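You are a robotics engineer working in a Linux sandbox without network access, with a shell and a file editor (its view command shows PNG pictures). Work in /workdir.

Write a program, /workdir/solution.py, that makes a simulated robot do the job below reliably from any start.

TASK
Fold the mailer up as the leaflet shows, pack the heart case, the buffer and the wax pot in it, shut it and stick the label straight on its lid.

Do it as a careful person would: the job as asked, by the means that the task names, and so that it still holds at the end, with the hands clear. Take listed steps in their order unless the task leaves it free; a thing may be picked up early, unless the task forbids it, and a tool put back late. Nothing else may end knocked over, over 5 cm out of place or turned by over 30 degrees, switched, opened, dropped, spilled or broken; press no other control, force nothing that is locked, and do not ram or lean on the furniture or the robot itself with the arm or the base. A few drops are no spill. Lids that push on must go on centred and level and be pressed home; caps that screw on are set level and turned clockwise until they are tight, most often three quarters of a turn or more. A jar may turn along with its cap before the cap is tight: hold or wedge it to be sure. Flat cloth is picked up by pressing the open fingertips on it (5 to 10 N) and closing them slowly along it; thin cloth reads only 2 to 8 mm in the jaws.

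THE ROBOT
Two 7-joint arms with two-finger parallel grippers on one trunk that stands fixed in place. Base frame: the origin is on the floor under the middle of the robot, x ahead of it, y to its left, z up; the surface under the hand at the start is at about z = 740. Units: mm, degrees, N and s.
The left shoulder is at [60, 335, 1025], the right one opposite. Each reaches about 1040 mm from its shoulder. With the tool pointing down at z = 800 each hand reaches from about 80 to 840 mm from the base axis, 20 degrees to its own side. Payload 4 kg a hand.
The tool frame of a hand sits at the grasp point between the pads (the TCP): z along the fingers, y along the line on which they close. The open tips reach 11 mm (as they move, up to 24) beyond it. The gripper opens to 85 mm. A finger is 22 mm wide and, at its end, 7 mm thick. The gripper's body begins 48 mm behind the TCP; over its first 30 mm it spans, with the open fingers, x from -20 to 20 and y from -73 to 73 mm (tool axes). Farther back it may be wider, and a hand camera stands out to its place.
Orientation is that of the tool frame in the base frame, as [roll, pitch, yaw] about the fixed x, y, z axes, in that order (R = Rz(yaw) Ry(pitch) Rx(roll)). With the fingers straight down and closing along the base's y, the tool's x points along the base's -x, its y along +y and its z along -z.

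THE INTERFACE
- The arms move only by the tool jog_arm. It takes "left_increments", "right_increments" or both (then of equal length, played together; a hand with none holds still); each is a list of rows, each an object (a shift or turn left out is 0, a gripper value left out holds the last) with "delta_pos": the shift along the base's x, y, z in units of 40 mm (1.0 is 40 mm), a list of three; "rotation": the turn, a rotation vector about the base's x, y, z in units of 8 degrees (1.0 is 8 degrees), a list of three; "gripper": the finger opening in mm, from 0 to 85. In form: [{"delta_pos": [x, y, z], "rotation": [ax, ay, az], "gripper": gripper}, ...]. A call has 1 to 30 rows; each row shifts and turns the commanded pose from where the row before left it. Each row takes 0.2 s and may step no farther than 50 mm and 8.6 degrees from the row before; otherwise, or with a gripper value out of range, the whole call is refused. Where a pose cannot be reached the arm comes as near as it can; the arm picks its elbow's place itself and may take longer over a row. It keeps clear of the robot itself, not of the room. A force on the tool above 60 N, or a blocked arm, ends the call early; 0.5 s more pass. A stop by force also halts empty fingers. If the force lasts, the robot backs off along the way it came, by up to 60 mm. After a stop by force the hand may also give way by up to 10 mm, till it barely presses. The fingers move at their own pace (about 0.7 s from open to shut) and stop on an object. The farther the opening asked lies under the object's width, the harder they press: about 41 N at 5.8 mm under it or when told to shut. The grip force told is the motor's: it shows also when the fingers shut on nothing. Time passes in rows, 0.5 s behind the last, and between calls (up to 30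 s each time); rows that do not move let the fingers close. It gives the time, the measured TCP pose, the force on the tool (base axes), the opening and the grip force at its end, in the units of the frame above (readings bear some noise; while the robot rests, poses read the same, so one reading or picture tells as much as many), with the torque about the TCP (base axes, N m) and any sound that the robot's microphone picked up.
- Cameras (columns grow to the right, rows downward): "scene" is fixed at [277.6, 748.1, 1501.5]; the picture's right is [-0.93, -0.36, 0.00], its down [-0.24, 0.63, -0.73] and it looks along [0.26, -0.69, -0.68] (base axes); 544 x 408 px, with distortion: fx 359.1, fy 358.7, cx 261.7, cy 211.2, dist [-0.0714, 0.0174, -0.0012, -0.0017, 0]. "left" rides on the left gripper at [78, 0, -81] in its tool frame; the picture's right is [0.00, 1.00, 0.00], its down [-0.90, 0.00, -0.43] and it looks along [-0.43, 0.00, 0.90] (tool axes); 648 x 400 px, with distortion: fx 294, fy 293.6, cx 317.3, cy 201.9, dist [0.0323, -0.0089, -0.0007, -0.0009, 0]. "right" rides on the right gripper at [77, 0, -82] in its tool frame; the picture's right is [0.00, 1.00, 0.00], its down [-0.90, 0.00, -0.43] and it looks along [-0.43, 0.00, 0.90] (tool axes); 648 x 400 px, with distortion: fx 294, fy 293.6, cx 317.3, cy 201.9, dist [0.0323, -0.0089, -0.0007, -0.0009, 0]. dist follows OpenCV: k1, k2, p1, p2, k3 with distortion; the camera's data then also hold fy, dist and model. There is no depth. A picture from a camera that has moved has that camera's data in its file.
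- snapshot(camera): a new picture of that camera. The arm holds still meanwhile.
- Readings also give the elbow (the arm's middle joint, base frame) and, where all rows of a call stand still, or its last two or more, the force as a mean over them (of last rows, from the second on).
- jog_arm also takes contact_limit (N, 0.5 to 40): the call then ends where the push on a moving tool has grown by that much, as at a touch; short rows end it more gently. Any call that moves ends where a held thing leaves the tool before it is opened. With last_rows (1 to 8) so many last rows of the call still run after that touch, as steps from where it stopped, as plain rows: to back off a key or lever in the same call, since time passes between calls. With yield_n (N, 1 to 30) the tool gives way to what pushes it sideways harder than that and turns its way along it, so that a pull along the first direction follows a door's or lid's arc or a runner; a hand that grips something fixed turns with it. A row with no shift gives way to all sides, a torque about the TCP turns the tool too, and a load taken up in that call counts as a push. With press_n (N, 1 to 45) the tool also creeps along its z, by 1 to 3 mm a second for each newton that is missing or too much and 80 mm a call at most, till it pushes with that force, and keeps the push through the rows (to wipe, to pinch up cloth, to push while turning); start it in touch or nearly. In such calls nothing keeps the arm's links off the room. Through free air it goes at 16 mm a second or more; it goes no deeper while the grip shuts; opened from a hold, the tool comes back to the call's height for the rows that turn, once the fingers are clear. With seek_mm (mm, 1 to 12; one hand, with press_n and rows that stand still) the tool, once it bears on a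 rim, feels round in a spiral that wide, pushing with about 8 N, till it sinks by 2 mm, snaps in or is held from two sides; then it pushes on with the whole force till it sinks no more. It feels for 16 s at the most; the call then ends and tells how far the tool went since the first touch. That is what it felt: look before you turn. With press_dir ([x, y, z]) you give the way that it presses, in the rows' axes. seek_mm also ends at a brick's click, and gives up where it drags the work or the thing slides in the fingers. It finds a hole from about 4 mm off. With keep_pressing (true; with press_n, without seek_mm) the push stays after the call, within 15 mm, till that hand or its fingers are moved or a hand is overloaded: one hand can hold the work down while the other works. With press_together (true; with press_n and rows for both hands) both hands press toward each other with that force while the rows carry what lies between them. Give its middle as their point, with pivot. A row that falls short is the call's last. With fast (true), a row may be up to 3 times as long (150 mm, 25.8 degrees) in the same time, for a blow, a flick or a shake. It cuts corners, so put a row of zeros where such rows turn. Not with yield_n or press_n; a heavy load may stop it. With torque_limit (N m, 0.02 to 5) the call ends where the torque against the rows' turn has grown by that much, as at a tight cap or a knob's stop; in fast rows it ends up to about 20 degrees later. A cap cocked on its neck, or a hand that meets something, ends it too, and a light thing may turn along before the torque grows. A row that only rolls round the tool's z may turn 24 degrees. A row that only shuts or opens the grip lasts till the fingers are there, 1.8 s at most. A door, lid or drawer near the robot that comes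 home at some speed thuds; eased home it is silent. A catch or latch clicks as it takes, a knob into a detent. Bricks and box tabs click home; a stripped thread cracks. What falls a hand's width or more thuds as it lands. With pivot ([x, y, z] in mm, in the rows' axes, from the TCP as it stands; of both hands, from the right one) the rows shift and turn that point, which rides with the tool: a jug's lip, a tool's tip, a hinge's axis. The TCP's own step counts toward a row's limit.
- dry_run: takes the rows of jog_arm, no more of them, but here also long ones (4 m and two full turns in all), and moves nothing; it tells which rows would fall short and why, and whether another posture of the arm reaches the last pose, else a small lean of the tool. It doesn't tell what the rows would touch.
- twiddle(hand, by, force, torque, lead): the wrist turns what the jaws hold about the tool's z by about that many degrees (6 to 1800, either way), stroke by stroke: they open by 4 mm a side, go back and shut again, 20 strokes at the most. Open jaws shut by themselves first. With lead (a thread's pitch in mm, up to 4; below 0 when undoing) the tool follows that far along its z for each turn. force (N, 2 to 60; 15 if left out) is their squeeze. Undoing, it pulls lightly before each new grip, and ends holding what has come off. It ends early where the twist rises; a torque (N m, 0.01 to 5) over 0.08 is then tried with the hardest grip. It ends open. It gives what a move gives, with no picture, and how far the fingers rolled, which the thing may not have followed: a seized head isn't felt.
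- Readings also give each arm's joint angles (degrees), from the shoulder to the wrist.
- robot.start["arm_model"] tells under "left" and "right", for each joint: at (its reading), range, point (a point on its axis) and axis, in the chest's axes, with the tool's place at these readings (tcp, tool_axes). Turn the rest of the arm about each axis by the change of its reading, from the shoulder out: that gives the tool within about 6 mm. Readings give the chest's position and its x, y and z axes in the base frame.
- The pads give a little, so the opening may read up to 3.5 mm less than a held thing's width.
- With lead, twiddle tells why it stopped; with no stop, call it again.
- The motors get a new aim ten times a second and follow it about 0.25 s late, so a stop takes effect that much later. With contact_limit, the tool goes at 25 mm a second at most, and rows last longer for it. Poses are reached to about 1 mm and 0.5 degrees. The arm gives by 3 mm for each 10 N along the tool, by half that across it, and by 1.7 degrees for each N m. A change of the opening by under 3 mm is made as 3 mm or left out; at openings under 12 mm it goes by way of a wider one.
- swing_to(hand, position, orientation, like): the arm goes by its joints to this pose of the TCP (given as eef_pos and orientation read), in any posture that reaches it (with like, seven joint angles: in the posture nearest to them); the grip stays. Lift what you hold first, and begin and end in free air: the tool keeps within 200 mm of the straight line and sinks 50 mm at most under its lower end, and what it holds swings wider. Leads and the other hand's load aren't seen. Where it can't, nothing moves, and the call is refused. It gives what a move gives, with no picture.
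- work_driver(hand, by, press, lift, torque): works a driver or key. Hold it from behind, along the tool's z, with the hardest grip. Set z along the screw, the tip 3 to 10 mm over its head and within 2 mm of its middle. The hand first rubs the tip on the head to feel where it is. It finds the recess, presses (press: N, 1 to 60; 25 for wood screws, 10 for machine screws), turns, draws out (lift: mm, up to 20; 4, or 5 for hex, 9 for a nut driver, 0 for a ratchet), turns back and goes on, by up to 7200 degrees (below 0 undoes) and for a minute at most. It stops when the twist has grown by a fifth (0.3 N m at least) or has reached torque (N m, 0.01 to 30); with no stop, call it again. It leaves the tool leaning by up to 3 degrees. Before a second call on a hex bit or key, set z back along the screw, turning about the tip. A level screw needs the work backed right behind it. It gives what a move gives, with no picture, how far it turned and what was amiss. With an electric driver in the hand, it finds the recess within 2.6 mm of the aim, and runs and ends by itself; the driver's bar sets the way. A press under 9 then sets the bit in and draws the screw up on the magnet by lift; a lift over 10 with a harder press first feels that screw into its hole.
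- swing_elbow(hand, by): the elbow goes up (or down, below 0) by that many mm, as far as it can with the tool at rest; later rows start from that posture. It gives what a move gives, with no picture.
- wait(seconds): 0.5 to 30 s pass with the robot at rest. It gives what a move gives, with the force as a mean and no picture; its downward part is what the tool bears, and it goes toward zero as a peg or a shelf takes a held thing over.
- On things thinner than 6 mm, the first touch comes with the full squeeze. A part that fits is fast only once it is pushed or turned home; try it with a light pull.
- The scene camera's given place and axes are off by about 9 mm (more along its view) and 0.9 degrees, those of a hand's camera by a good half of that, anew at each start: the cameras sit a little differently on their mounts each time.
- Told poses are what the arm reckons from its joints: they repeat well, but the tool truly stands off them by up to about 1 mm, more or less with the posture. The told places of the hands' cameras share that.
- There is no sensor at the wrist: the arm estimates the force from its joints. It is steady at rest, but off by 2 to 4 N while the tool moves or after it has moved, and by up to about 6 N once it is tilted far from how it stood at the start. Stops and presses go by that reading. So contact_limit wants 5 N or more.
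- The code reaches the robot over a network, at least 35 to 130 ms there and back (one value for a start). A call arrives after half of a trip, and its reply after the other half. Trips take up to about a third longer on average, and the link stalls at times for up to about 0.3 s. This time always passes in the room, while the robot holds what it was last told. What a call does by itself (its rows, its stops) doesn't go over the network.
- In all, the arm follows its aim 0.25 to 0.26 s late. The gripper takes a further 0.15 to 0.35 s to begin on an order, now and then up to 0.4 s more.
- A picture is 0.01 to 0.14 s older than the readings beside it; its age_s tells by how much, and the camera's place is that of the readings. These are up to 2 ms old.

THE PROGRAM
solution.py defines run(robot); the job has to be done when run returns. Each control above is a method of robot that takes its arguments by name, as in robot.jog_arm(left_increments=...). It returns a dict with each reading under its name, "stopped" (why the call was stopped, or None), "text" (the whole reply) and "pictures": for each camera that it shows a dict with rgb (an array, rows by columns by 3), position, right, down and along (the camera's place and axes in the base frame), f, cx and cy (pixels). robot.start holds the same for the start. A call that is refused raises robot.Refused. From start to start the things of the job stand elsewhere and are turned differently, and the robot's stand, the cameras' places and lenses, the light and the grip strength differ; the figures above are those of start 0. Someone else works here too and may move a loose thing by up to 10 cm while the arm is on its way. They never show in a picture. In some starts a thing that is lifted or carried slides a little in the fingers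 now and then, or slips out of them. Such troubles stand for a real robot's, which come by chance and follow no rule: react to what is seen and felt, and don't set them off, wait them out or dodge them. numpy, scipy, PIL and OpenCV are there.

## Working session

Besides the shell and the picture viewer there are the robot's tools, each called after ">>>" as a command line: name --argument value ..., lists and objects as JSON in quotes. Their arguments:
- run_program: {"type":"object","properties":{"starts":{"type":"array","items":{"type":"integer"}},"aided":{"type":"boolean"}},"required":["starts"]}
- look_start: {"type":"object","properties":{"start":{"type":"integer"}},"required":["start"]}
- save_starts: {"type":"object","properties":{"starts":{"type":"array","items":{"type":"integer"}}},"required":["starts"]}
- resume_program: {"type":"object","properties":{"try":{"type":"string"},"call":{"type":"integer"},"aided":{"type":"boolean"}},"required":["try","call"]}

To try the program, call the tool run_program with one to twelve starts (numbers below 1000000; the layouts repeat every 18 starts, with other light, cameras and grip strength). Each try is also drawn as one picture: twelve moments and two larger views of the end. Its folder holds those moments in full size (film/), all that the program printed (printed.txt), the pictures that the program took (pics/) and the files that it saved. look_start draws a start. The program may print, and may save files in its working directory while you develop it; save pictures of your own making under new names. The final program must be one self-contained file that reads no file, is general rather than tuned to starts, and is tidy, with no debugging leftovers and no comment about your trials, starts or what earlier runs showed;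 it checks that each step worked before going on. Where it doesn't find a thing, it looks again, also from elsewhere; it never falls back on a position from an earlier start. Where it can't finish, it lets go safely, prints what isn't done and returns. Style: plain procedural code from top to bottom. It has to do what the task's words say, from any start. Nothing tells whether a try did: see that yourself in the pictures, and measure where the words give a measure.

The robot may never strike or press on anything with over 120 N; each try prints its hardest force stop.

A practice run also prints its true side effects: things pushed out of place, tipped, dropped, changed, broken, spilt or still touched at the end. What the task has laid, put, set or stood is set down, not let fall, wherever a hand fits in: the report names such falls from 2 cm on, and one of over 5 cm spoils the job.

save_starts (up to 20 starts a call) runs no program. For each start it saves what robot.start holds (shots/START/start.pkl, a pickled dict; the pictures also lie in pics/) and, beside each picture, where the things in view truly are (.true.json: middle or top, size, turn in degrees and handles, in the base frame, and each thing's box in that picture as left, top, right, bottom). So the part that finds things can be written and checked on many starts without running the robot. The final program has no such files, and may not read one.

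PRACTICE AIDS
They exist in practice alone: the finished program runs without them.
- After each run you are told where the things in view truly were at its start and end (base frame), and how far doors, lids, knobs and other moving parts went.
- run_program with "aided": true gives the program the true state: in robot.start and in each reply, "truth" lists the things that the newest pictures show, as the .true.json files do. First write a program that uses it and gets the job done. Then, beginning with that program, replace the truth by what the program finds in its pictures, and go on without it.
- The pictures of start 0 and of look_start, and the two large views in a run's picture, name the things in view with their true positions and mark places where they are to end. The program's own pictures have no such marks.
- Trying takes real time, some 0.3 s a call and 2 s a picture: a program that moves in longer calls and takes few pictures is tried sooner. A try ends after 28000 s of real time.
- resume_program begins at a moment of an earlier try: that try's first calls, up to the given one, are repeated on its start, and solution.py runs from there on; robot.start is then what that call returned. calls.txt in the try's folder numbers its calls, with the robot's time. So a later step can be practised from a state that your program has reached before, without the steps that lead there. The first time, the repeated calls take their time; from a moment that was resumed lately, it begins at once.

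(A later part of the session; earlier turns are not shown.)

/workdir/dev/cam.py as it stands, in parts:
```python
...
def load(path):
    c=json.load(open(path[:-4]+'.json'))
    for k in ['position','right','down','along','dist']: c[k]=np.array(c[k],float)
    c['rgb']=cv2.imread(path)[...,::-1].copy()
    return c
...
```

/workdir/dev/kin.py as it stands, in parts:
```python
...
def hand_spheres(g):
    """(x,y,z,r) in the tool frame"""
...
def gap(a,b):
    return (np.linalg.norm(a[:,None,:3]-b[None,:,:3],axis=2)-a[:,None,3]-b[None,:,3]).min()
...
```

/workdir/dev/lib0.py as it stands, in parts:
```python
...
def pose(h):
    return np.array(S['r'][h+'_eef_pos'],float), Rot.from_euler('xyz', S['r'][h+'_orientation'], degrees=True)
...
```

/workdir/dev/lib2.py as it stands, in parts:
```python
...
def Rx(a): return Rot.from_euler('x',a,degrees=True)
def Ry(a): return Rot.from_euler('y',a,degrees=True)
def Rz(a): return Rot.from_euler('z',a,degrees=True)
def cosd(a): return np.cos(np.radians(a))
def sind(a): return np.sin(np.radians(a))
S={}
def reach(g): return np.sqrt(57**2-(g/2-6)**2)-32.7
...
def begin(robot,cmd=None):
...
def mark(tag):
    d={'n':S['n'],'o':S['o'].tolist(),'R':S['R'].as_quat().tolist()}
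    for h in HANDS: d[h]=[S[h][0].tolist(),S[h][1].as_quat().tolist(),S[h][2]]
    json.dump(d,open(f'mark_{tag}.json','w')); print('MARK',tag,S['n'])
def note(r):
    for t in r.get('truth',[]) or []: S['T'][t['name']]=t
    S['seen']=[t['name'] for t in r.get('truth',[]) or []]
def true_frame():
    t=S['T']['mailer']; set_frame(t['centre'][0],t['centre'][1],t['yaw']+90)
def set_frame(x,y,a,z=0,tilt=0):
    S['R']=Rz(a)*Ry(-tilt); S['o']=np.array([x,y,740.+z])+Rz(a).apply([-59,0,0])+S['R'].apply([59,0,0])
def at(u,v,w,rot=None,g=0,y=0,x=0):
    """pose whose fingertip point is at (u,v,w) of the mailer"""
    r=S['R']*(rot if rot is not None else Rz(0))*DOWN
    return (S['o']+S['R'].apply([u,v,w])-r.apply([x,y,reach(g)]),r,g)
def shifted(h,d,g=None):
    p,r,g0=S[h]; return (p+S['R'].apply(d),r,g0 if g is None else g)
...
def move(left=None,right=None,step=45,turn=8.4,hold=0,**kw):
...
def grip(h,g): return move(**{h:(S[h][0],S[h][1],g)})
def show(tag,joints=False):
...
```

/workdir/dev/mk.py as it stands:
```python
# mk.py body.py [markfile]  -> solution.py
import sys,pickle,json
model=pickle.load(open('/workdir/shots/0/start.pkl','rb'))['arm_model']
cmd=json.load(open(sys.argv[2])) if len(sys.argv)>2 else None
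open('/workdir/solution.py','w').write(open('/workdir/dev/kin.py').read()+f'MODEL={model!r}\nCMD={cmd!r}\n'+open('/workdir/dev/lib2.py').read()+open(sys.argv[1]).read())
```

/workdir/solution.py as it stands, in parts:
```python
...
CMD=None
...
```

>>> run_program --starts '[0,2,5,11]' --aided true

```text
start 0: the program ran to its end; ended at 43 s after 8 calls; force stops 0; side effects: pk box is still touched; picture: runs/013_start0/film.png
truly, at the start (base frame, mm): mailer middle [517.0, -25.0, 741.0], turned -106.0 degrees; heart case middle [440.0, 416.0, 748.0], turned 170.0 degrees; mailer inside top [520.0, -26.0, 743.0], turned -106.0 degrees; buffer middle [646.0, 325.0, 748.0], turned 115.0 degrees; wax pot middle [730.0, 192.0, 748.0], turned 25.0 degrees; label middle [691.0, -386.0, 815.0], turned -65.0 degrees; mailer right outer wall middle [478.0, -155.0, 741.0], turned to -0.0 degrees (shut 90.0, open 0.0); mailer right wall top middle [467.0, -194.0, 741.0], turned to 0.0 degrees (shut 90.0, open 0.0); mailer right back ear middle [573.0, -168.0, 741.0], turned to 0.0 degrees (shut 90.0, open 0.0); mailer right inner wall middle [455.0, -233.0, 741.0], turned to 0.0 degrees (shut 90.0, open 0.0); mailer right front ear middle [391.0, -114.0, 741.0], turned to -0.0 degrees (shut 90.0, open 0.0); mailer back wall middle [609.0, -52.0, 741.0], turned to -0.0 degrees (shut 90.0, open 0.0); mailer right lid wing middle [667.0, -189.0, 741.0], turned to 0.0 degrees (shut 90.0, open 0.0); mailer left front ear middle [460.0, 119.0, 741.0], turned to -0.0 degrees (shut 90.0, open 0.0); mailer front wall middle [424.0, 2.0, 741.0], turned to -0.0 degrees (shut 90.0, open 0.0); mailer lid middle [700.0, -79.0, 741.0], turned to -0.0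 degrees (shut 90.0, open 0.0)
truly, at the end (base frame, mm): mailer middle [519.0, -26.0, 741.0], turned -105.0 degrees; heart case middle [440.0, 416.0, 748.0], turned 170.0 degrees; mailer inside top [523.0, -27.0, 743.0], turned -105.0 degrees; buffer middle [646.0, 325.0, 748.0], turned 115.0 degrees; wax pot middle [730.0, 192.0, 748.0], turned 25.0 degrees; label middle [691.0, -386.0, 815.0], turned -65.0 degrees; mailer front wall middle [453.0, -8.0, 778.0], turned to 75.8 degrees (shut 90.0, open 0.0); mailer back wall middle [612.0, -51.0, 741.0], turned to 0.0 degrees (shut 90.0, open 0.0); mailer left back ear middle [643.0, 66.0, 742.0], turned to 0.0 degrees (shut 90.0, open 0.0); mailer left outer wall middle [555.0, 105.0, 742.0], turned to 0.0 degrees (shut 90.0, open 0.0); mailer left front ear middle [486.0, 109.0, 777.0], turned to 0.0 degrees (shut 90.0, open 0.0); mailer left wall top middle [566.0, 145.0, 742.0], turned to -0.0 degrees (shut 90.0, open 0.0); mailer right front ear middle [421.0, -125.0, 777.0], turned to -0.0 degrees (shut 90.0, open 0.0); mailer left lid wing middle [734.0, 34.0, 742.0], turned to 0.0 degrees (shut 90.0, open 0.0); mailer lid middle [704.0, -77.0, 742.0], turned to -0.0 degrees (shut 90.0, open 0.0); mailer left inner wall middle [577.0, 184.0, 742.0], turned to -0.0 degrees (shut 90.0, open 0.0)
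truly, parts that move: mailer right outer wall turns from 90 (shut) to 0 (open) degrees: -0 at the start, -0 to -0 on the way, -0 at the end; mailer right wall top turns from 90 (shut) to 0 (open) degrees: 0 at the start, 0 to 0 on the way, 0 at the end; mailer right back ear turns from 90 (shut) to 0 (open) degrees: 0 at the start, 0 to 0 on the way, 0 at the end; mailer right inner wall turns from 90 (shut) to 0 (open) degrees: 0 at the start, 0 to 0 on the way, 0 at the end; mailer right front ear turns from 90 (shut) to 0 (open) degrees: -0 at the start, -0 to -0 on the way, -0 at the end; mailer back wall turns from 90 (shut) to 0 (open) degrees: -0 at the start, -0 to -0 on the way, 0 at the end; mailer right lid wing turns from 90 (shut) to 0 (open) degrees: 0 at the start, 0 to 0 on the way, 0 at the end; mailer left front ear turns from 90 (shut) to 0 (open) degrees: -0 at the start, -0 to -0 on the way, 0 at the end
#3 t5 down: L[42.7,42.2,5.9] g0.0 F[2,0,29] R[-153.0,11.7,0.0] g50.4 F[1,-1,0] gap 87/193
      [-19, 85, -70, 75, 33, 51, 167][452, 477, 1065] [31, 48, -28, 100, 33, 40, 83][331, -175, 1307]
      [517, -25, 741] -16.0 0 
#5 t9 yaw: L[43.1,42.2,6.0] g0.0 F[3,0,29] R[-145.8,9.4,5.4] g50.8 F[-13,-5,4] gap 97/220
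      [517, -25, 741] -16.0 0 fw=7
#6 t12 lift: L[44.3,42.7,5.9] g0.0 F[3,1,29] R[-33.3,11.4,48.0] g50.4 F[-6,0,2] gap 40/177
      [519, -26, 741] -15.0 0 fw=128
#7 t41 held: L[44.1,42.6,5.9] g0.0 F[3,1,29] R[-32.5,11.3,47.9] g50.4 F[-5,0,2] gap 39/177
      [519, -26, 741] -15.0 0 fw=128
#8 t43 free: L[44.1,42.6,6.0] g0.0 F[4,1,29] R[-91.1,11.1,60.9] g50.4 F[-1,-1,2] gap 56/195
      [519, -26, 741] -15.0 0 fw=76
MARK front 8
real 87.4213936328888

start 2: the program ran to its end; ended at 43 s after 8 calls; force stops 0; side effects: pk box is still touched; picture: runs/013_start2/film.png
truly, at the start (base frame, mm): mailer middle [528.0, -87.0, 742.0], turned -125.0 degrees; heart case middle [661.0, 343.0, 748.0], turned -104.0 degrees; mailer inside top [532.0, -90.0, 743.0], turned -125.0 degrees; buffer middle [494.0, 338.0, 748.0], turned 61.0 degrees; wax pot middle [576.0, 238.0, 748.0], turned -113.0 degrees; label middle [596.0, -393.0, 815.0], turned -104.0 degrees; mailer right outer wall middle [451.0, -199.0, 742.0], turned to -0.0 degrees (shut 90.0, open 0.0); mailer right back ear middle [537.0, -241.0, 742.0], turned to -0.0 degrees (shut 90.0, open 0.0); mailer right wall top middle [427.0, -233.0, 741.0], turned to 0.0 degrees (shut 90.0, open 0.0); mailer back wall middle [608.0, -142.0, 742.0], turned to 0.0 degrees (shut 90.0, open 0.0); mailer right inner wall middle [404.0, -266.0, 741.0], turned to 0.0 degrees (shut 90.0, open 0.0); mailer right front ear middle [381.0, -133.0, 742.0], turned to -0.0 degrees (shut 90.0, open 0.0); mailer right lid wing middle [620.0, -291.0, 741.0], turned to -0.0 degrees (shut 90.0, open 0.0); mailer front wall middle [449.0, -32.0, 742.0], turned to -0.0 degrees (shut 90.0, open 0.0); mailer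 lid middle [686.0, -197.0, 742.0], turned to -0.0 degrees (shut 90.0, open 0.0); mailer left front ear middle [519.0, 67.0, 741.0], turned to 0.0 degrees (shut 90.0, open 0.0)
truly, at the end (base frame, mm): mailer middle [530.0, -88.0, 741.0], turned -124.0 degrees; heart case middle [661.0, 343.0, 748.0], turned -104.0 degrees; mailer inside top [533.0, -91.0, 743.0], turned -124.0 degrees; buffer middle [494.0, 338.0, 748.0], turned 61.0 degrees; wax pot middle [576.0, 238.0, 748.0], turned -113.0 degrees; label middle [596.0, -393.0, 815.0], turned -104.0 degrees; mailer front wall middle [473.0, -51.0, 778.0], turned to 76.2 degrees (shut 90.0, open 0.0); mailer left back ear middle [676.0, -41.0, 742.0], turned to 0.0 degrees (shut 90.0, open 0.0); mailer back wall middle [610.0, -142.0, 741.0], turned to 0.0 degrees (shut 90.0, open 0.0); mailer left outer wall middle [606.0, 24.0, 742.0], turned to 0.0 degrees (shut 90.0, open 0.0); mailer left front ear middle [541.0, 50.0, 777.0], turned to 0.0 degrees (shut 90.0, open 0.0); mailer left wall top middle [629.0, 58.0, 742.0], turned to -0.0 degrees (shut 90.0, open 0.0); mailer right front ear middle [406.0, -151.0, 777.0], turned to -0.0 degrees (shut 90.0, open 0.0); mailer left lid wing middle [752.0, -100.0, 742.0], turned to 0.0 degrees (shut 90.0, open 0.0); mailer lid middle [689.0, -195.0, 742.0], turned to -0.0 degrees (shut 90.0, open 0.0); mailer left inner wall middle [651.0, 92.0, 742.0], turned to -0.0 degrees (shut 90.0, open 0.0)
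truly, parts that move: mailer right outer wall turns from 90 (shut) to 0 (open) degrees: -0 at the start, -0 to -0 on the way, -0 at the end; mailer right back ear turns from 90 (shut) to 0 (open) degrees: -0 at the start, -0 to -0 on the way, -0 at the end; mailer right wall top turns from 90 (shut) to 0 (open) degrees: 0 at the start, 0 to 0 on the way, 0 at the end; mailer back wall turns from 90 (shut) to 0 (open) degrees: 0 at the start, 0 to 0 on the way, 0 at the end; mailer right inner wall turns from 90 (shut) to 0 (open) degrees: 0 at the start, 0 to 0 on the way, 0 at the end; mailer right front ear turns from 90 (shut) to 0 (open) degrees: -0 at the start, -0 to -0 on the way, -0 at the end; mailer right lid wing turns from 90 (shut) to 0 (open) degrees: -0 at the start, -0 to -0 on the way, -0 at the end; mailer front wall turns from 90 (shut) to 0 (open) degrees: -0 at the start, -0 to 128.8 on the way, 76.2 at the end
#3 t5 down: L[42.3,43.6,5.9] g0.0 F[1,-2,27] R[-152.3,11.4,0.0] g50.5 F[2,-1,1] gap 87/181
      [5, 102, -117, 37, 73, 92, 175][472, 310, 941] [28, 48, -25, 97, 29, 41, 72][338, -186, 1306]
      [528, -87, 741] -35.0 0 
#5 t9 yaw: L[43.3,43.7,5.8] g0.0 F[3,-1,28] R[-144.0,8.8,5.4] g50.5 F[-7,-3,-2] gap 98/207
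      [529, -88, 741] -34.0 0 fw=8
#6 t13 lift: L[43.5,43.7,5.8] g0.0 F[4,-1,28] R[-32.6,11.3,48.6] g50.5 F[-1,-2,1] gap 39/176
      [530, -88, 741] -34.0 0 fw=128
#7 t42 held: L[43.4,43.9,5.8] g0.0 F[3,-1,28] R[-32.0,11.3,48.3] g50.5 F[0,-2,0] gap 38/176
      [530, -88, 741] -34.0 0 fw=129
#8 t43 free: L[43.4,43.9,5.8] g0.0 F[3,0,28] R[-90.3,10.8,60.8] g50.5 F[2,-2,-1] gap 57/173
      [530, -88, 741] -34.0 0 fw=76
MARK front 8
real 91.21787142753601

start 5: the program ran to its end; ended at 43 s after 8 calls; force stops 0; side effects: pk box is still touched; picture: runs/013_start5/film.png
truly, at the start (base frame, mm): mailer middle [488.0, 28.0, 741.0], turned -68.0 degrees; heart case middle [530.0, 355.0, 748.0], turned -172.0 degrees; mailer inside top [492.0, 30.0, 743.0], turned -68.0 degrees; buffer middle [654.0, 406.0, 748.0], turned -48.0 degrees; wax pot middle [362.0, 319.0, 748.0], turned -11.0 degrees; label middle [629.0, -342.0, 815.0], turned -52.0 degrees; mailer right front ear middle [444.0, -120.0, 741.0], turned to -0.0 degrees (shut 90.0, open 0.0); mailer right outer wall middle [538.0, -98.0, 741.0], turned to -0.0 degrees (shut 90.0, open 0.0); mailer left inner wall middle [408.0, 230.0, 741.0], turned to 0.0 degrees (shut 90.0, open 0.0); mailer front wall middle [398.0, -7.0, 741.0], turned to -0.0 degrees (shut 90.0, open 0.0); mailer left back ear middle [532.0, 176.0, 741.0], turned to 0.0 degrees (shut 90.0, open 0.0); mailer right wall top middle [553.0, -136.0, 741.0], turned to 0.0 degrees (shut 90.0, open 0.0); mailer left lid wing middle [623.0, 206.0, 741.0], turned to 0.0 degrees (shut 90.0, open 0.0); mailer left wall top middle [423.0, 193.0, 741.0], turned to 0.0 degrees (shut 90.0, open 0.0); mailer right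 inner wall middle [568.0, -174.0, 741.0], turned to 0.0 degrees (shut 90.0, open 0.0); mailer left outer wall middle [438.0, 155.0, 741.0], turned to -0.0 degrees (shut 90.0, open 0.0)
truly, at the end (base frame, mm): mailer middle [489.0, 28.0, 741.0], turned -68.0 degrees; heart case middle [530.0, 355.0, 748.0], turned -172.0 degrees; mailer inside top [493.0, 29.0, 743.0], turned -68.0 degrees; buffer middle [654.0, 406.0, 748.0], turned -48.0 degrees; wax pot middle [362.0, 319.0, 748.0], turned -11.0 degrees; label middle [629.0, -342.0, 815.0], turned -52.0 degrees; mailer front wall middle [427.0, 2.0, 778.0], turned to 77.3 degrees (shut 90.0, open 0.0); mailer left back ear middle [532.0, 176.0, 742.0], turned to 0.1 degrees (shut 90.0, open 0.0); mailer back wall middle [579.0, 64.0, 741.0], turned to 0.0 degrees (shut 90.0, open 0.0); mailer left outer wall middle [438.0, 154.0, 742.0], turned to 0.1 degrees (shut 90.0, open 0.0); mailer left front ear middle [382.0, 115.0, 777.0], turned to 0.0 degrees (shut 90.0, open 0.0); mailer left wall top middle [423.0, 191.0, 742.0], turned to -0.0 degrees (shut 90.0, open 0.0); mailer right front ear middle [473.0, -110.0, 777.0], turned to 0.0 degrees (shut 90.0, open 0.0); mailer left lid wing middle [623.0, 206.0, 742.0], turned to 0.0 degrees (shut 90.0, open 0.0); mailer lid middle [667.0, 100.0, 742.0], turned to -0.0 degrees (shut 90.0, open 0.0); mailer left inner wall middle [407.0, 229.0, 742.0], turned to -0.0 degrees (shut 90.0, open 0.0)
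truly, parts that move: mailer right front ear turns from 90 (shut) to 0 (open) degrees: -0 at the start, -0 to -0 on the way, 0 at the end; mailer right outer wall turns from 90 (shut) to 0 (open) degrees: -0 at the start, -0 to -0 on the way, -0 at the end; mailer left inner wall turns from 90 (shut) to 0 (open) degrees: 0 at the start, 0 to 0 on the way, -0 at the end; mailer front wall turns from 90 (shut) to 0 (open) degrees: -0 at the start, -0 to 130.5 on the way, 77.3 at the end; mailer left back ear turns from 90 (shut) to 0 (open) degrees: 0 at the start, 0 to 0.1 on the way, 0.1 at the end; mailer right wall top turns from 90 (shut) to 0 (open) degrees: 0 at the start, 0 to 0 on the way, 0 at the end; mailer left lid wing turns from 90 (shut) to 0 (open) degrees: 0 at the start, 0 to 0 on the way, 0 at the end; mailer left wall top turns from 90 (shut) to 0 (open) degrees: 0 at the start, 0 to 0 on the way, -0 at the end
#3 t5 down: L[44.0,42.8,6.5] g0.0 F[1,7,46] ROT2 R[-151.8,12.3,0.1] g50.4 F[1,-1,-1] gap 87/194
      [-24, 61, -39, 122, 43, -16, 122][391, 484, 1233] [30, 44, -26, 111, 33, 33, 119][312, -190, 1331]
      [488, 28, 741] 22.0 0 
#5 t9 yaw: L[44.2,42.6,6.5] g0.0 F[1,6,46] ROT2 R[-145.5,11.0,5.2] g50.4 F[-14,-3,3] gap 97/221
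      [488, 28, 741] 22.0 0 fw=7
#6 t13 lift: L[44.6,42.5,6.4] g0.0 F[2,6,46] ROT2 R[-31.3,13.0,47.5] g50.4 F[-5,-2,-2] gap 38/176
      [489, 28, 741] 22.0 0 fw=130
#7 t41 held: L[44.6,41.9,6.4] g0.0 F[2,5,46] ROT2 R[-30.8,12.7,47.8] g50.4 F[-4,-2,-1] gap 38/176
      [489, 28, 741] 22.0 0 fw=130
#8 t43 free: L[44.3,41.8,6.7] g0.0 F[2,5,46] ROT2 R[-89.4,11.9,60.4] g50.4 F[1,-3,-1] gap 55/194
      [489, 28, 741] 22.0 0 fw=77
MARK front 8
real 89.93510699272156

start 11: the program ran to its end; ended at 44 s after 8 calls; force stops 0; side effects: pk box is still touched; picture: runs/013_start11/film.png
truly, at the start (base frame, mm): mailer middle [575.0, 139.0, 741.0], turned -86.0 degrees; heart case middle [710.0, 449.0, 748.0], turned -174.0 degrees; mailer inside top [579.0, 140.0, 743.0], turned -86.0 degrees; buffer middle [457.0, 309.0, 748.0], turned -162.0 degrees; wax pot middle [548.0, 467.0, 748.0], turned 55.0 degrees; label middle [782.0, -228.0, 815.0], turned -116.0 degrees; mailer right front ear middle [489.0, 11.0, 741.0], turned to -0.0 degrees (shut 90.0, open 0.0); mailer left inner wall middle [559.0, 356.0, 741.0], turned to 0.0 degrees (shut 90.0, open 0.0); mailer front wall middle [479.0, 132.0, 741.0], turned to -0.0 degrees (shut 90.0, open 0.0); mailer left wall top middle [562.0, 316.0, 741.0], turned to 0.0 degrees (shut 90.0, open 0.0); mailer right outer wall middle [585.0, 4.0, 741.0], turned to -0.0 degrees (shut 90.0, open 0.0); mailer left front ear middle [471.0, 254.0, 741.0], turned to -0.0 degrees (shut 90.0, open 0.0); mailer right wall top middle [588.0, -37.0, 741.0], turned to 0.0 degrees (shut 90.0, open 0.0); mailer left outer wall middle [565.0, 275.0, 741.0], turned to -0.0 degrees (shut 90.0, open 0.0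); mailer right inner wall middle [591.0, -77.0, 741.0], turned to 0.0 degrees (shut 90.0, open 0.0); mailer left back ear middle [661.0, 267.0, 741.0], turned to 0.0 degrees (shut 90.0, open 0.0)
truly, at the end (base frame, mm): mailer middle [578.0, 139.0, 741.0], turned -85.0 degrees; heart case middle [710.0, 449.0, 748.0], turned -174.0 degrees; mailer inside top [582.0, 139.0, 743.0], turned -85.0 degrees; buffer middle [457.0, 309.0, 748.0], turned -162.0 degrees; wax pot middle [548.0, 467.0, 748.0], turned 55.0 degrees; label middle [782.0, -228.0, 815.0], turned -116.0 degrees; mailer front wall middle [511.0, 133.0, 778.0], turned to 76.0 degrees (shut 90.0, open 0.0); mailer back wall middle [675.0, 148.0, 741.0], turned to 0.0 degrees (shut 90.0, open 0.0); mailer left back ear middle [662.0, 269.0, 742.0], turned to 0.1 degrees (shut 90.0, open 0.0); mailer left outer wall middle [566.0, 275.0, 742.0], turned to 0.0 degrees (shut 90.0, open 0.0); mailer left front ear middle [500.0, 254.0, 777.0], turned to 0.0 degrees (shut 90.0, open 0.0); mailer left wall top middle [562.0, 315.0, 742.0], turned to -0.0 degrees (shut 90.0, open 0.0); mailer right front ear middle [522.0, 12.0, 777.0], turned to -0.0 degrees (shut 90.0, open 0.0); mailer left lid wing middle [758.0, 271.0, 742.0], turned to 0.0 degrees (shut 90.0, open 0.0); mailer lid middle [769.0, 156.0, 742.0], turned to 0.0 degrees (shut 90.0, open 0.0); mailer left inner wall middle [559.0, 355.0, 742.0], turned to -0.0 degrees (shut 90.0, open 0.0)
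truly, parts that move: mailer right front ear turns from 90 (shut) to 0 (open) degrees: -0 at the start, -0 to -0 on the way, -0 at the end; mailer left inner wall turns from 90 (shut) to 0 (open) degrees: 0 at the start, 0 to 0 on the way, -0 at the end; mailer front wall turns from 90 (shut) to 0 (open) degrees: -0 at the start, -0 to 128.5 on the way, 76 at the end; mailer left wall top turns from 90 (shut) to 0 (open) degrees: 0 at the start, 0 to 0 on the way, -0 at the end; mailer right outer wall turns from 90 (shut) to 0 (open) degrees: -0 at the start, -0 to -0 on the way, -0 at the end; mailer left front ear turns from 90 (shut) to 0 (open) degrees: -0 at the start, -0 to -0 on the way, 0 at the end; mailer right wall top turns from 90 (shut) to 0 (open) degrees: 0 at the start, 0 to 0 on the way, 0 at the end; mailer left outer wall turns from 90 (shut) to 0 (open) degrees: -0 at the start, -0 to -0 on the way, 0 at the end
#3 t5 down: L[43.6,42.7,6.1] g0.0 F[-4,1,34] R[-152.0,12.4,-0.2] g50.4 F[0,1,1] gap 87/131
      [2, 61, 20, 86, -72, 70, -125][430, 325, 1225] [50, 56, -4, 72, 4, 52, 124][286, -67, 1263]
      [575, 139, 741] 4.0 0 
#5 t9 yaw: L[44.0,42.6,6.1] g0.0 F[-3,1,34] R[-146.0,11.1,4.8] g50.8 F[-11,-4,5] gap 98/176
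      [575, 139, 741] 4.0 0 fw=7
#6 t13 lift: L[45.5,43.0,6.2] g0.0 F[-1,1,33] R[-32.8,13.2,47.7] g50.4 F[-2,1,1] gap 40/122
      [578, 139, 741] 5.0 0 fw=128
#7 t41 held: L[45.5,42.8,6.2] g0.0 F[-1,0,32] R[-32.2,12.9,47.5] g50.4 F[-2,1,1] gap 40/122
      [578, 139, 741] 5.0 0 fw=128
#8 t44 free: L[45.5,42.8,6.2] g0.0 F[-1,0,33] R[-90.0,11.9,59.9] g50.4 F[1,1,0] gap 56/104
      [578, 139, 741] 5.0 0 fw=76
MARK front 8
real 93.38161444664001
```

```bash
ls /workdir/runs | tail -4; cat /workdir/runs/013*/calls.txt | cut -c1-100
```

```text
013_start0
013_start11
013_start2
013_start5
1 2.3 s jog_arm
2 3.6 s jog_arm
3 5.0 s jog_arm
4 6.4 s jog_arm
5 8.6 s jog_arm
6 12.5 s jog_arm
7 41.1 s wait
8 42.7 s jog_arm
1 2.4 s jog_arm
2 3.6 s jog_arm
3 5.0 s jog_arm
4 6.4 s jog_arm
5 8.7 s jog_arm
6 12.7 s jog_arm
7 41.3 s wait
8 43.6 s jog_arm
1 2.8 s jog_arm
2 4.0 s jog_arm
3 5.4 s jog_arm
4 6.8 s jog_arm
5 9.1 s jog_arm
6 13.1 s jog_arm
7 41.7 s wait
8 43.3 s jog_arm
1 2.3 s jog_arm
2 3.5 s jog_arm
3 4.9 s jog_arm
4 6.4 s jog_arm
5 8.6 s jog_arm
6 12.6 s jog_arm
7 41.2 s wait
8 42.9 s jog_arm
```

```bash
cd /workdir; cat > dev/geo.py <<'E'
import sys; sys.path.insert(0,'/workdir/dev')
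from kin import *
import cv2
exec(open('/workdir/dev/lib2.py').read())
def mirror(P): return [(u,-v) for u,v in P]
def sym(P): return P+mirror(P)[::-1]
PAN={'floor':(None,None,sym([(-59,98),(59,98)])),
 'front':('floor',((-59,0),(0,1)),sym([(-59,94.5),(-134,94.5)])),
 'back':('floor',((59,0),(0,-1)),sym([(59,94.5),(134,94.5)])),
 'lid':('back',((134,0),(0,-1)),sym([(134,87),(248,87)])),
 'flap':('lid',((248,0),(0,-1)),sym([(248,81),(305,81),(317,69)]))}
for s,n in((1,'L'),(-1,'R')):
    m=(lambda P:P) if s>0 else mirror
    PAN['fe'+n]=('front',((0,95*s),(s,0)),m([(-61,95),(-61,149),(-120,149),(-130,139),(-130,95)]))
    PAN['be'+n]=('back',((0,95*s),(s,0)),m([(61,95),(61,149),(120,149),(130,139),(130,95)]))
    PAN['wing'+n]=('lid',((0,87*s),(s,0)),m([(140,87),(148,112),(165,136),(187,151),(220,151),(242,87)]))
    PAN['out'+n]=('floor',((0,98*s),(s,0)),m([(-59,98),(59,98),(59,173),(-59,173)]))
    PAN['top'+n]=('out'+n,((0,173*s),(s,0)),m([(-57,173),(57,173),(57,180),(-57,180)]))
    PAN['in'+n]=('top'+n,((0,180*s),(s,0)),m([(-55,180),(55,180),(52,250),(-52,250)]))
def place(name,P,A):
    P=np.c_[P,np.full(len(P),1.35)]
    while PAN[name][0]:
        (p,ax)=PAN[name][1]; p=np.array([*p,1.35])
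        P=Rot.from_rotvec(np.array([*ax,0.])*A.get(name,0),degrees=True).apply(P-p)+p
        name=PAN[name][0]
    return P
def fill(poly,d=4):
    poly=np.array(poly,np.float32); lo,hi=poly.min(0),poly.max(0)
    G=np.array([(u,v) for u in np.arange(lo[0],hi[0],d) for v in np.arange(lo[1],hi[1],d)])
    G=G[[cv2.pointPolygonTest(poly,(float(u),float(v)),False)>=0 for u,v in G]]
    E=np.vstack([np.linspace(a,b,int(np.linalg.norm(b-a)/2)+2) for a,b in zip(poly,np.roll(poly,1,0))])
    return np.vstack([G,E])
PTS={n:fill(PAN[n][2]) for n in PAN}
def hs(pose):
    p,r,g=pose; h=hand_spheres(g); h[:,:3]=r.apply(h[:,:3])+p; return h
def check(tag,pose,A,other=None,hand='left',frame=None):
    """gaps of fingertips (t) and of the rest of the hand to each panel"""
    h=hs(pose); loc=hand_spheres(pose[2]); tipmask=loc[:,2]>reach(pose[2])-14
    s=f'{tag}:'
    for n in PAN:
        P=S['R'].apply(place(n,PTS[n],A))+S['o']
        d=(np.linalg.norm(h[:,None,:3]-P[None],axis=2).min(1)-h[:,3]-1.35)
        a,b=d[tipmask].min(),d[~tipmask].min()
        if min(a,b)<7:
            k=np.where(~tipmask)[0][d[~tipmask].argmin()]
            s+=f' {n} t{a:.0f}/{b:.0f}'+(f'@{(loc[k,:3]*[1,1,-1]+[0,0,reach(pose[2])]).round().astype(int).tolist()}'.replace(' ','') if b<4 else '')
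    low=(h[~tipmask,2]-h[~tipmask,3]).min()-740
    w=pose[0]-pose[1].apply([0,0,310]); sh=np.array([60,335 if hand=='left' else -335,1025])
    s+=f' | low {low:.0f} wrist {np.linalg.norm(w-sh):.0f}'
    if other is not None: s+=f' other {gap(h,hs(other)):.0f}'
    print(s)
E
cat > dev/g1.py <<'E'
from geo import *
set_frame(490,0,0)
R=at(-22,-50,3,Ry(-20),g=40)
check('holder',R,dict(front=88),hand='right')
def lean(l,az,roll): return Rz(-az)*Rx(-l)*Rz(roll)
def push(th,l,az,roll,d=58,v=72,off=12):
    return at(59+d*cosd(th)+off*sind(th),v,1.35+d*sind(th)-off*cosd(th),lean(l,az,roll))
for name,f in [('yhor',lambda th:(65,30,90)),('yhor45',lambda th:(65 if th<60 else 55,45,90)),('roll',lambda th:(68,35,90-max(0,min(th,110)-30))),('roll2',lambda th:(np.interp(th,[45,100],[68,45]),35,90+max(0,min(th,120)-30)))]:
    print(name)
    for th in(45,60,75,90,110,130,146):
        check(th,push(th,*f(th)),dict(front=88,back=th,lid=-max(0,(th-112)*52/34)),R)
E
cd dev; python3 g1.py
```

```text
holder: floor t-2/12 front t21/-5@[12,-22,74] feR t27/-5@[9,-52,76] | low 15 wrist 411
yhor
45: back t-2/-3@[5,8,20] lid t4/0@[7,4,20] beL t6/-9@[-9,32,61] wingL t11/-6@[0,15,94] | low 30 wrist 699 other 146
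60: back t-1/0@[5,8,20] lid t4/2@[5,8,20] beL t6/-5@[-9,32,61] wingL t11/-3@[12,10,45] | low 42 wrist 687 other 137
75: back t1/3@[5,8,20] lid t5/5 beL t7/-0@[-9,32,61] wingL t10/-2@[9,25,52] | low 50 wrist 673 other 126
90: back t3/7 lid t6/8 beL t8/4@[-9,32,61] wingL t10/3@[9,25,52] | low 56 wrist 658 other 115
110: back t6/10 | low 56 wrist 637 other 100
130: back t4/11 | low 50 wrist 619 other 86
146: back t3/11 | low 40 wrist 607 other 79
yhor45
45: back t-0/1@[5,8,20] lid t4/2@[5,8,20] beL t6/3@[5,8,20] wingL t10/-5@[9,25,52] | low 30 wrist 762 other 147
60: back t-0/1@[5,8,20] lid t3/1@[5,8,20] beL t7/5 wingL t9/-9@[9,32,61] | low 47 wrist 727 other 136
75: back t2/5 lid t4/5 wingL t9/-2@[9,40,70] | low 56 wrist 714 other 126
90: back t4/10 lid t6/10 | low 61 wrist 699 other 114
110: back t7/15 | low 62 wrist 678 other 99
130: back t7/17 | low 55 wrist 659 other 85
146: back t6/16 | low 45 wrist 647 other 77
roll
45: back t-0/1@[5,8,20] lid t4/3@[7,4,20] beL t5/-4@[9,25,52] wingL t11/-3@[12,11,60] | low 22 wrist 727 other 146
60: back t0/4 lid t6/6 beL t6/1@[9,25,52] wingL t11/4 | low 36 wrist 715 other 137
75: back t1/8 beL t7/8 | low 37 wrist 701 other 127
90: back t3/10 | low 35 wrist 686 other 116
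110: back t3/13 | low 33 wrist 666 other 101
130: back t4/12 | low 26 wrist 647 other 88
146: back t4/10 | low 16 wrist 636 other 81
roll2
45: back t-2/-1@[5,8,20] lid t4/1@[5,8,20] beL t7/-5@[-9,25,52] wingL t10/-6@[0,15,94] | low 22 wrist 727 other 147
60: back t-0/1@[5,8,20] lid t2/1@[5,8,20] beL t6/3@[-9,25,52] wingL t8/-7@[9,25,52] | low 43 wrist 702 other 138
75: back t1/4@[-5,8,20] lid t3/5 beL t7/5 wingL t10/-9@[-9,32,61] | low 53 wrist 676 other 127
90: back t2/6 lid t4/6 wingL t9/-5@[-9,55,89] | low 60 wrist 648 other 116
110: back t3/12 | low 63 wrist 620 other 100
130: back t5/17 | low 57 wrist 600 other 86
146: back t6/17 | low 47 wrist 587 other 79
```

```bash
cd /workdir; cat > dev/s2.py <<'E'
def pause(t):
    S['r']=S['robot'].wait(seconds=t); S['n']+=1; note(S['r'])
def front_wall():
    G=50; Y=G/2+3.5; V=12
    LR=Rx(-45)
    move(left=[at(45,45,110,LR),at(45,42,16,LR)],right=[at(-155,V,100,g=G),at(-155,V,12,g=G)])
    move(left=at(38,45,-15,LR),right=at(-152,V,-0.5,Rz(-5),g=G),step=9); show('down',1)
    move(right=[at(-135,V+Y,-0.5,Rz(-5),g=G,y=Y)],step=4)
    move(right=[at(-140,V-Y,-0.5,Rz(-5)*Rx(10),g=G,y=-Y),at(-134,V-Y,0,Rz(5)*Rx(10),g=G,y=-Y)],turn=3); show('yaw')
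    move(right=[at(u,V-Y,w,Rz(5)*Rx(10),g=G,y=-Y) for u,w in [(-131,14),(-120,30)]]+[at(u,V,w,g=G) for u,w in [(-100,48),(-70,58),(-48,56),(-30,47),(-15,31)]],step=12); show('lift')
    pause(6); show('held')
    move(right=[at(u,V,w,g=G) for u,w in [(-48,56),(-90,65)]],step=30); show('free')
def lean(l,az,roll,s=1): return Rz(-az*s)*Rx(-l*s)*Rz(roll*s)
def backpush(th,d=56,v=72,off=12):
    return at(59+d*cosd(th)+off*sind(th),v,1.35+d*sind(th)-off*cosd(th),lean(np.interp(th,[45,100],[68,50]),35,np.clip(120-th,10,90)))
GRIP=(-59,-25,40,Rz(90))
def carry(x,y,a):
    move(left=[shifted('left',[0,10,40]),at(60,230,170,Rx(-45))],right=[at(-80,-10,105,g=45),at(-59,-25,105,Rz(90),g=45)])
    move(right=at(*GRIP,g=45),step=30)
    grip('right',0); show('grip',1)
    t=S['T']['mailer']; set_frame(t['centre'][0],t['centre'][1],t['yaw']+90,z=30,tilt=18); p1=at(*GRIP)
    set_frame(x,y,a,z=35,tilt=18); p2=at(*GRIP)
    set_frame(x,y,a,z=0,tilt=18); p3=at(*GRIP); p4=at(-59,-25,105,Rz(90),g=35)
    set_frame(x,y,a)
    move(right=[p1,p2],step=20,turn=5); show('lifted',1)
    U=lean(68,35,90)
    move(left=[at(130,230,110,U),at(125,200,45,U)]); show('beside',1)
    move(left=[at(108,72,32,U)],step=30); show('under',1)
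    move(right=p3,step=12); show('lowered')
    grip('right',35)
    HR=Ry(-20)
    move(right=[p4,at(-30,-50,110,HR,g=40),at(-22,-50,25,HR,g=40)]); show('over')
    move(right=at(-22,-50,-9,HR,g=40),left=backpush(45),step=10); show('pressed',1)
def back_wall():
    for th in(75,100,125,146):
        move(left=[backpush(th-12),backpush(th)],step=15); show(f'back{th}')
    pause(6); show('held',1)
    move(left=[backpush(th) for th in(120,100,75)],step=25); show('free')
def run(robot):
    begin(robot,CMD); true_frame()
    try:
        front_wall(); mark('front'); true_frame()
        carry(490,-20,0); mark('carried')
        back_wall(); mark('back')
    except Halt: pass
    print('real',time.time()-S['t0'])
E
python3 dev/mk.py dev/s2.py
```

```text
(no output)
```

>>> run_program --starts '[0]' --aided true

```text
start 0: the program ran to its end; ended at 56 s after 23 calls; force stops 0; side effects: pk box is still touched; picture: runs/014_start0/film.png
truly, at the start (base frame, mm): mailer middle [517.0, -25.0, 741.0], turned -106.0 degrees; heart case middle [440.0, 416.0, 748.0], turned 170.0 degrees; mailer inside top [520.0, -26.0, 743.0], turned -106.0 degrees; buffer middle [646.0, 325.0, 748.0], turned 115.0 degrees; wax pot middle [730.0, 192.0, 748.0], turned 25.0 degrees; label middle [691.0, -386.0, 815.0], turned -65.0 degrees; mailer right outer wall middle [478.0, -155.0, 741.0], turned to -0.0 degrees (shut 90.0, open 0.0); mailer right wall top middle [467.0, -194.0, 741.0], turned to 0.0 degrees (shut 90.0, open 0.0); mailer right back ear middle [573.0, -168.0, 741.0], turned to 0.0 degrees (shut 90.0, open 0.0); mailer right inner wall middle [455.0, -233.0, 741.0], turned to 0.0 degrees (shut 90.0, open 0.0); mailer right front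 ear middle [391.0, -114.0, 741.0], turned to -0.0 degrees (shut 90.0, open 0.0); mailer back wall middle [609.0, -52.0, 741.0], turned to -0.0 degrees (shut 90.0, open 0.0); mailer right lid wing middle [667.0, -189.0, 741.0], turned to 0.0 degrees (shut 90.0, open 0.0); mailer left front ear middle [460.0, 119.0, 741.0], turned to -0.0 degrees (shut 90.0, open 0.0); mailer front wall middle [424.0, 2.0, 741.0], turned to -0.0 degrees (shut 90.0, open 0.0); mailer lid middle [700.0, -79.0, 741.0], turned to -0.0 degrees (shut 90.0, open 0.0)
truly, at the end (base frame, mm): mailer middle [488.0, -17.0, 741.0], turned -90.0 degrees; heart case middle [440.0, 416.0, 748.0], turned 170.0 degrees; mailer inside top [492.0, -17.0, 743.0], turned -90.0 degrees; buffer middle [646.0, 325.0, 748.0], turned 115.0 degrees; wax pot middle [730.0, 192.0, 748.0], turned 25.0 degrees; label middle [691.0, -386.0, 815.0], turned -65.0 degrees; mailer front wall middle [418.0, -17.0, 777.0], turned to 71.2 degrees (shut 90.0, open 0.0); mailer right front ear middle [414.0, -138.0, 774.0], turned to -9.8 degrees (shut 90.0, open 0.0); mailer right outer wall middle [489.0, -153.0, 742.0], turned to 0.2 degrees (shut 90.0, open 0.0); mailer right wall top middle [489.0, -194.0, 742.0], turned to -0.1 degrees (shut 90.0, open 0.0); mailer back wall middle [585.0, -16.0, 742.0], turned to -0.0 degrees (shut 90.0, open 0.0); mailer right back ear middle [584.0, -138.0, 742.0], turned to 0.0 degrees (shut 90.0, open 0.0); mailer left back ear middle [583.0, 105.0, 742.0], turned to 0.0 degrees (shut 90.0, open 0.0); mailer right inner wall middle [489.0, -234.0, 742.0], turned to -0.2 degrees (shut 90.0, open 0.0); mailer left lid wing middle [679.0, 99.0, 742.0], turned to 0.1 degrees (shut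 90.0, open 0.0); mailer left front ear middle [413.0, 104.0, 774.0], turned to -9.8 degrees (shut 90.0, open 0.0)
truly, parts that move: mailer right outer wall turns from 90 (shut) to 0 (open) degrees: -0 at the start, -0 to 0.2 on the way, 0.2 at the end; mailer right wall top turns from 90 (shut) to 0 (open) degrees: 0 at the start, -0.1 to 0 on the way, -0.1 at the end; mailer right back ear turns from 90 (shut) to 0 (open) degrees: 0 at the start, 0 to 0 on the way, 0 at the end; mailer right inner wall turns from 90 (shut) to 0 (open) degrees: 0 at the start, -0.2 to 0 on the way, -0.2 at the end; mailer right front ear turns from 90 (shut) to 0 (open) degrees: -0 at the start, -24.3 to -0 on the way, -9.8 at the end; mailer back wall turns from 90 (shut) to 0 (open) degrees: -0 at the start, -0 to 0.4 on the way, -0 at the end; mailer right lid wing turns from 90 (shut) to 0 (open) degrees: 0 at the start, 0 to 0 on the way, 0 at the end; mailer left front ear turns from 90 (shut) to 0 (open) degrees: -0 at the start, -24.3 to -0 on the way, -9.8 at the end
4, 1144] [2, 61, -64, 94, 60, 66, 172][424, -323, 1235]
      [520, -23, 742] -15.0 0 fw=90 lfe=-10 rfe=-10
#11 t28 lifted: L[146.5,199.6,170.1] g0.0 F[1,1,-4] R[-72.2,-25.9,73.2] g2.9 F[0,0,1] gap 275/362
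      [-29, 74, -77, 54, 25, 83, 175][408, 534, 1144] [8, 48, -63, 115, 76, 59, 157][365, -296, 1313]
      [487, -18, 772] 0.0 6 fw=66 lfe=-10 rfe=-10
#12 t31 beside: L[131.2,220.2,127.3] g0.0 F[1,1,-2] ROT25 R[-72.0,-25.6,73.2] g2.9 F[0,0,2] gap 286/339
      [-13, 87, -57, 13, 5, 118, 138][468, 430, 1054] [8, 48, -63, 115, 76, 59, 158][365, -297, 1313]
      [487, -17, 772] 0.0 6 fw=66 lfe=-10 rfe=-10
#13 t33 under: L[114.2,91.6,113.9] g0.0 F[2,2,-3] ROT25 R[-72.0,-25.6,73.2] g2.9 F[0,0,2] gap 188/314
      [-9, 84, -58, 32, 3, 98, 131][471, 405, 1078] [8, 48, -63, 115, 76, 59, 158][365, -297, 1313]
      [487, -17, 772] 0.0 6 fw=66 lfe=-10 rfe=-10
#14 t34 lowered: L[114.5,92.0,114.1] g0.0 F[1,2,-3] ROT25 R[-71.7,-25.8,38.0] g2.9 F[-2,1,0] gap 182/303
      [488, -17, 743] 0.0 1 fw=71 lfe=-10 rfe=-10
#16 t39 over: L[114.5,92.0,114.0] g0.0 F[1,2,-2] ROT25 R[-23.3,-50.7,25.3] g40.0 F[1,-1,1] gap 166/280
      [488, -17, 742] 0.0 0 fw=71 rfe=-10
#17 t41 pressed: L[114.3,91.8,114.8] g0.0 F[2,1,-4] ROT25 R[-22.6,-51.0,6.1] g41.6 F[-6,-3,33] gap 168/275
      [-13, 83, -61, 38, 4, 93, 145][465, 430, 1083] [14, 48, -40, 116, 86, 42, 64][365, -260, 1307]
      [488, -17, 741] 0.0 0 fw=71 rfe=-10
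MARK carried 17
#18 t42 back75: L[93.4,91.1,135.5] g0.0 F[2,0,-4] ROT25 R[-22.6,-51.0,6.1] g41.6 F[-6,-3,33] gap 153/254
      [488, -17, 741] 0.0 0 fw=71 lfe=-10 rfe=-10
#19 t44 back100: L[69.6,90.1,143.9] g0.0 F[2,1,-3] ROT25 R[-22.5,-50.9,6.1] g41.6 F[-6,-3,33] gap 135/216
      [488, -17, 741] 0.0 0 fw=71 lfe=-10 rfe=-10
#20 t46 back125: L[46.1,89.5,139.1] g0.0 F[0,1,-3] ROT25 R[-22.5,-50.9,6.1] g41.6 F[-6,-3,33] gap 117/203
      [488, -17, 741] 0.0 0 fw=71 lfe=-10 rfe=-10
#21 t47 back146: L[27.6,88.9,127.9] g0.0 F[1,0,-4] ROT25 R[-22.4,-50.9,6.1] g41.6 F[-6,-3,33] gap 101/195
      [488, -17, 741] 0.0 0 fw=71 lfe=-10 rfe=-10
#22 t53 held: L[27.9,89.3,128.2] g0.0 F[1,0,-4] ROT25 R[-22.2,-50.8,6.1] g41.1 F[-5,-3,32] gap 102/196
      [-28, 94, -104, 80, 53, 78, 172][424, 540, 1005] [14, 48, -40, 116, 86, 42, 63][365, -260, 1307]
      [488, -17, 741] 0.0 0 fw=71 lfe=-10 rfe=-10
#23 t56 free: L[93.7,90.7,135.0] g0.0 F[0,1,-2] ROT25 R[-22.2,-50.7,6.1] g41.1 F[-5,-2,31] gap 153/255
      [488, -17, 741] 0.0 0 fw=71 lfe=-10 rfe=-10
MARK back 23
real 129.4824767112732
```

```bash
cd /workdir; head -22 runs/014_start0/printed.txt | cut -c1-200; python3 - <<'E'
import pickle,numpy as np
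m=pickle.load(open('/workdir/shots/0/start.pkl','rb'))['arm_model']
for h in m:
    print(h,{k:np.round(v,2).tolist() for k,v in m[h].items()})
E
```

```text
#2 t4 down: L[42.8,42.4,5.9] g0.0 F[1,2,28] R[-152.7,11.7,0.2] g50.4 F[0,-1,0] gap 86/191
      [-19, 85, -70, 74, 33, 51, 167][453, 476, 1066] [31, 48, -28, 99, 32, 41, 83][331, -174, 1306]
      [517, -25, 741] -16.0 0 
#4 t8 yaw: L[43.4,42.4,5.9] g0.0 F[2,2,27] R[-145.6,8.8,5.1] g50.4 F[-12,-4,3] gap 98/220
      [517, -25, 741] -16.0 0 fw=8
#5 t12 lift: L[44.9,43.2,5.9] g0.0 F[5,1,27] R[-20.2,13.1,36.1] g49.3 F[-6,1,8] gap 27/178
      [520, -26, 741] -15.0 0 fw=144 lfe=-21 rfe=-21
#6 t19 held: L[44.9,43.1,5.9] g0.0 F[5,1,26] R[-19.3,12.6,35.3] g49.3 F[-5,2,7] gap 26/178
      [520, -26, 741] -15.0 0 fw=146 lfe=-24 rfe=-24
#7 t20 free: L[44.9,43.1,5.9] g0.0 F[5,1,27] R[-91.1,10.8,65.9] g49.3 F[-2,1,3] gap 59/194
      [520, -26, 741] -15.0 0 fw=85 lfe=-10 rfe=-10
MARK front 7
#10 t26 grip: L[59.1,229.0,170.2] g0.0 F[0,2,-5] R[-59.7,-25.8,38.0] g2.9 F[-1,0,3] gap 216/255
      [-29, 74, -77, 54, 25, 83, 175][408, 534, 1144] [2, 61, -64, 94, 60, 66, 172][424, -323, 1235]
      [520, -23, 742] -15.0 0 fw=90 lfe=-10 rfe=-10
#11 t28 lifted: L[146.5,199.6,170.1] g0.0 F[1,1,-4] R[-72.2,-25.9,73.2] g2.9 F[0,0,1] gap 275/362
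      [-29, 74, -77, 54, 25, 83, 175][408, 534, 1144] [8, 48, -63, 115, 76, 59, 157][365, -296, 1313]
      [487, -18, 772] 0.0 6 fw=66 lfe=-10 rfe=-10
#12 t31 beside: L[131.2,220.2,127.3] g0.0 F[1,1,-2] ROT25 R[-72.0,-25.6,73.2] g2.9 F[0,0,2] gap 286/339
      [-13, 87, -57, 13, 5, 118, 138][468, 430, 1054] [8, 48, -63, 115, 76, 59, 158][365, -297, 1313]
      [487, -17, 772] 0.0 6 fw=66 lfe=-10 rfe=-10
#13 t33 under: L[114.2,91.6,113.9] g0.0 F[2,2,-3] ROT25 R[-72.0,-25.6,73.2] g2.9 F[0,0,2] gap 188/314Traceback (most recent call last):
  File "<stdin>", line 4, in <module>
    return _wrapfunc(a, 'round', decimals=decimals, out=out)
    return _wrapit(obj, method, *args, **kwds)
    result = getattr(arr, method)(*args, **kwds)
numpy._core._exceptions._UFuncOutputCastingError: Cannot cast ufunc 'multiply' output from dtype('float64') to dtype('bool') with casting rule 'same_kind'
```

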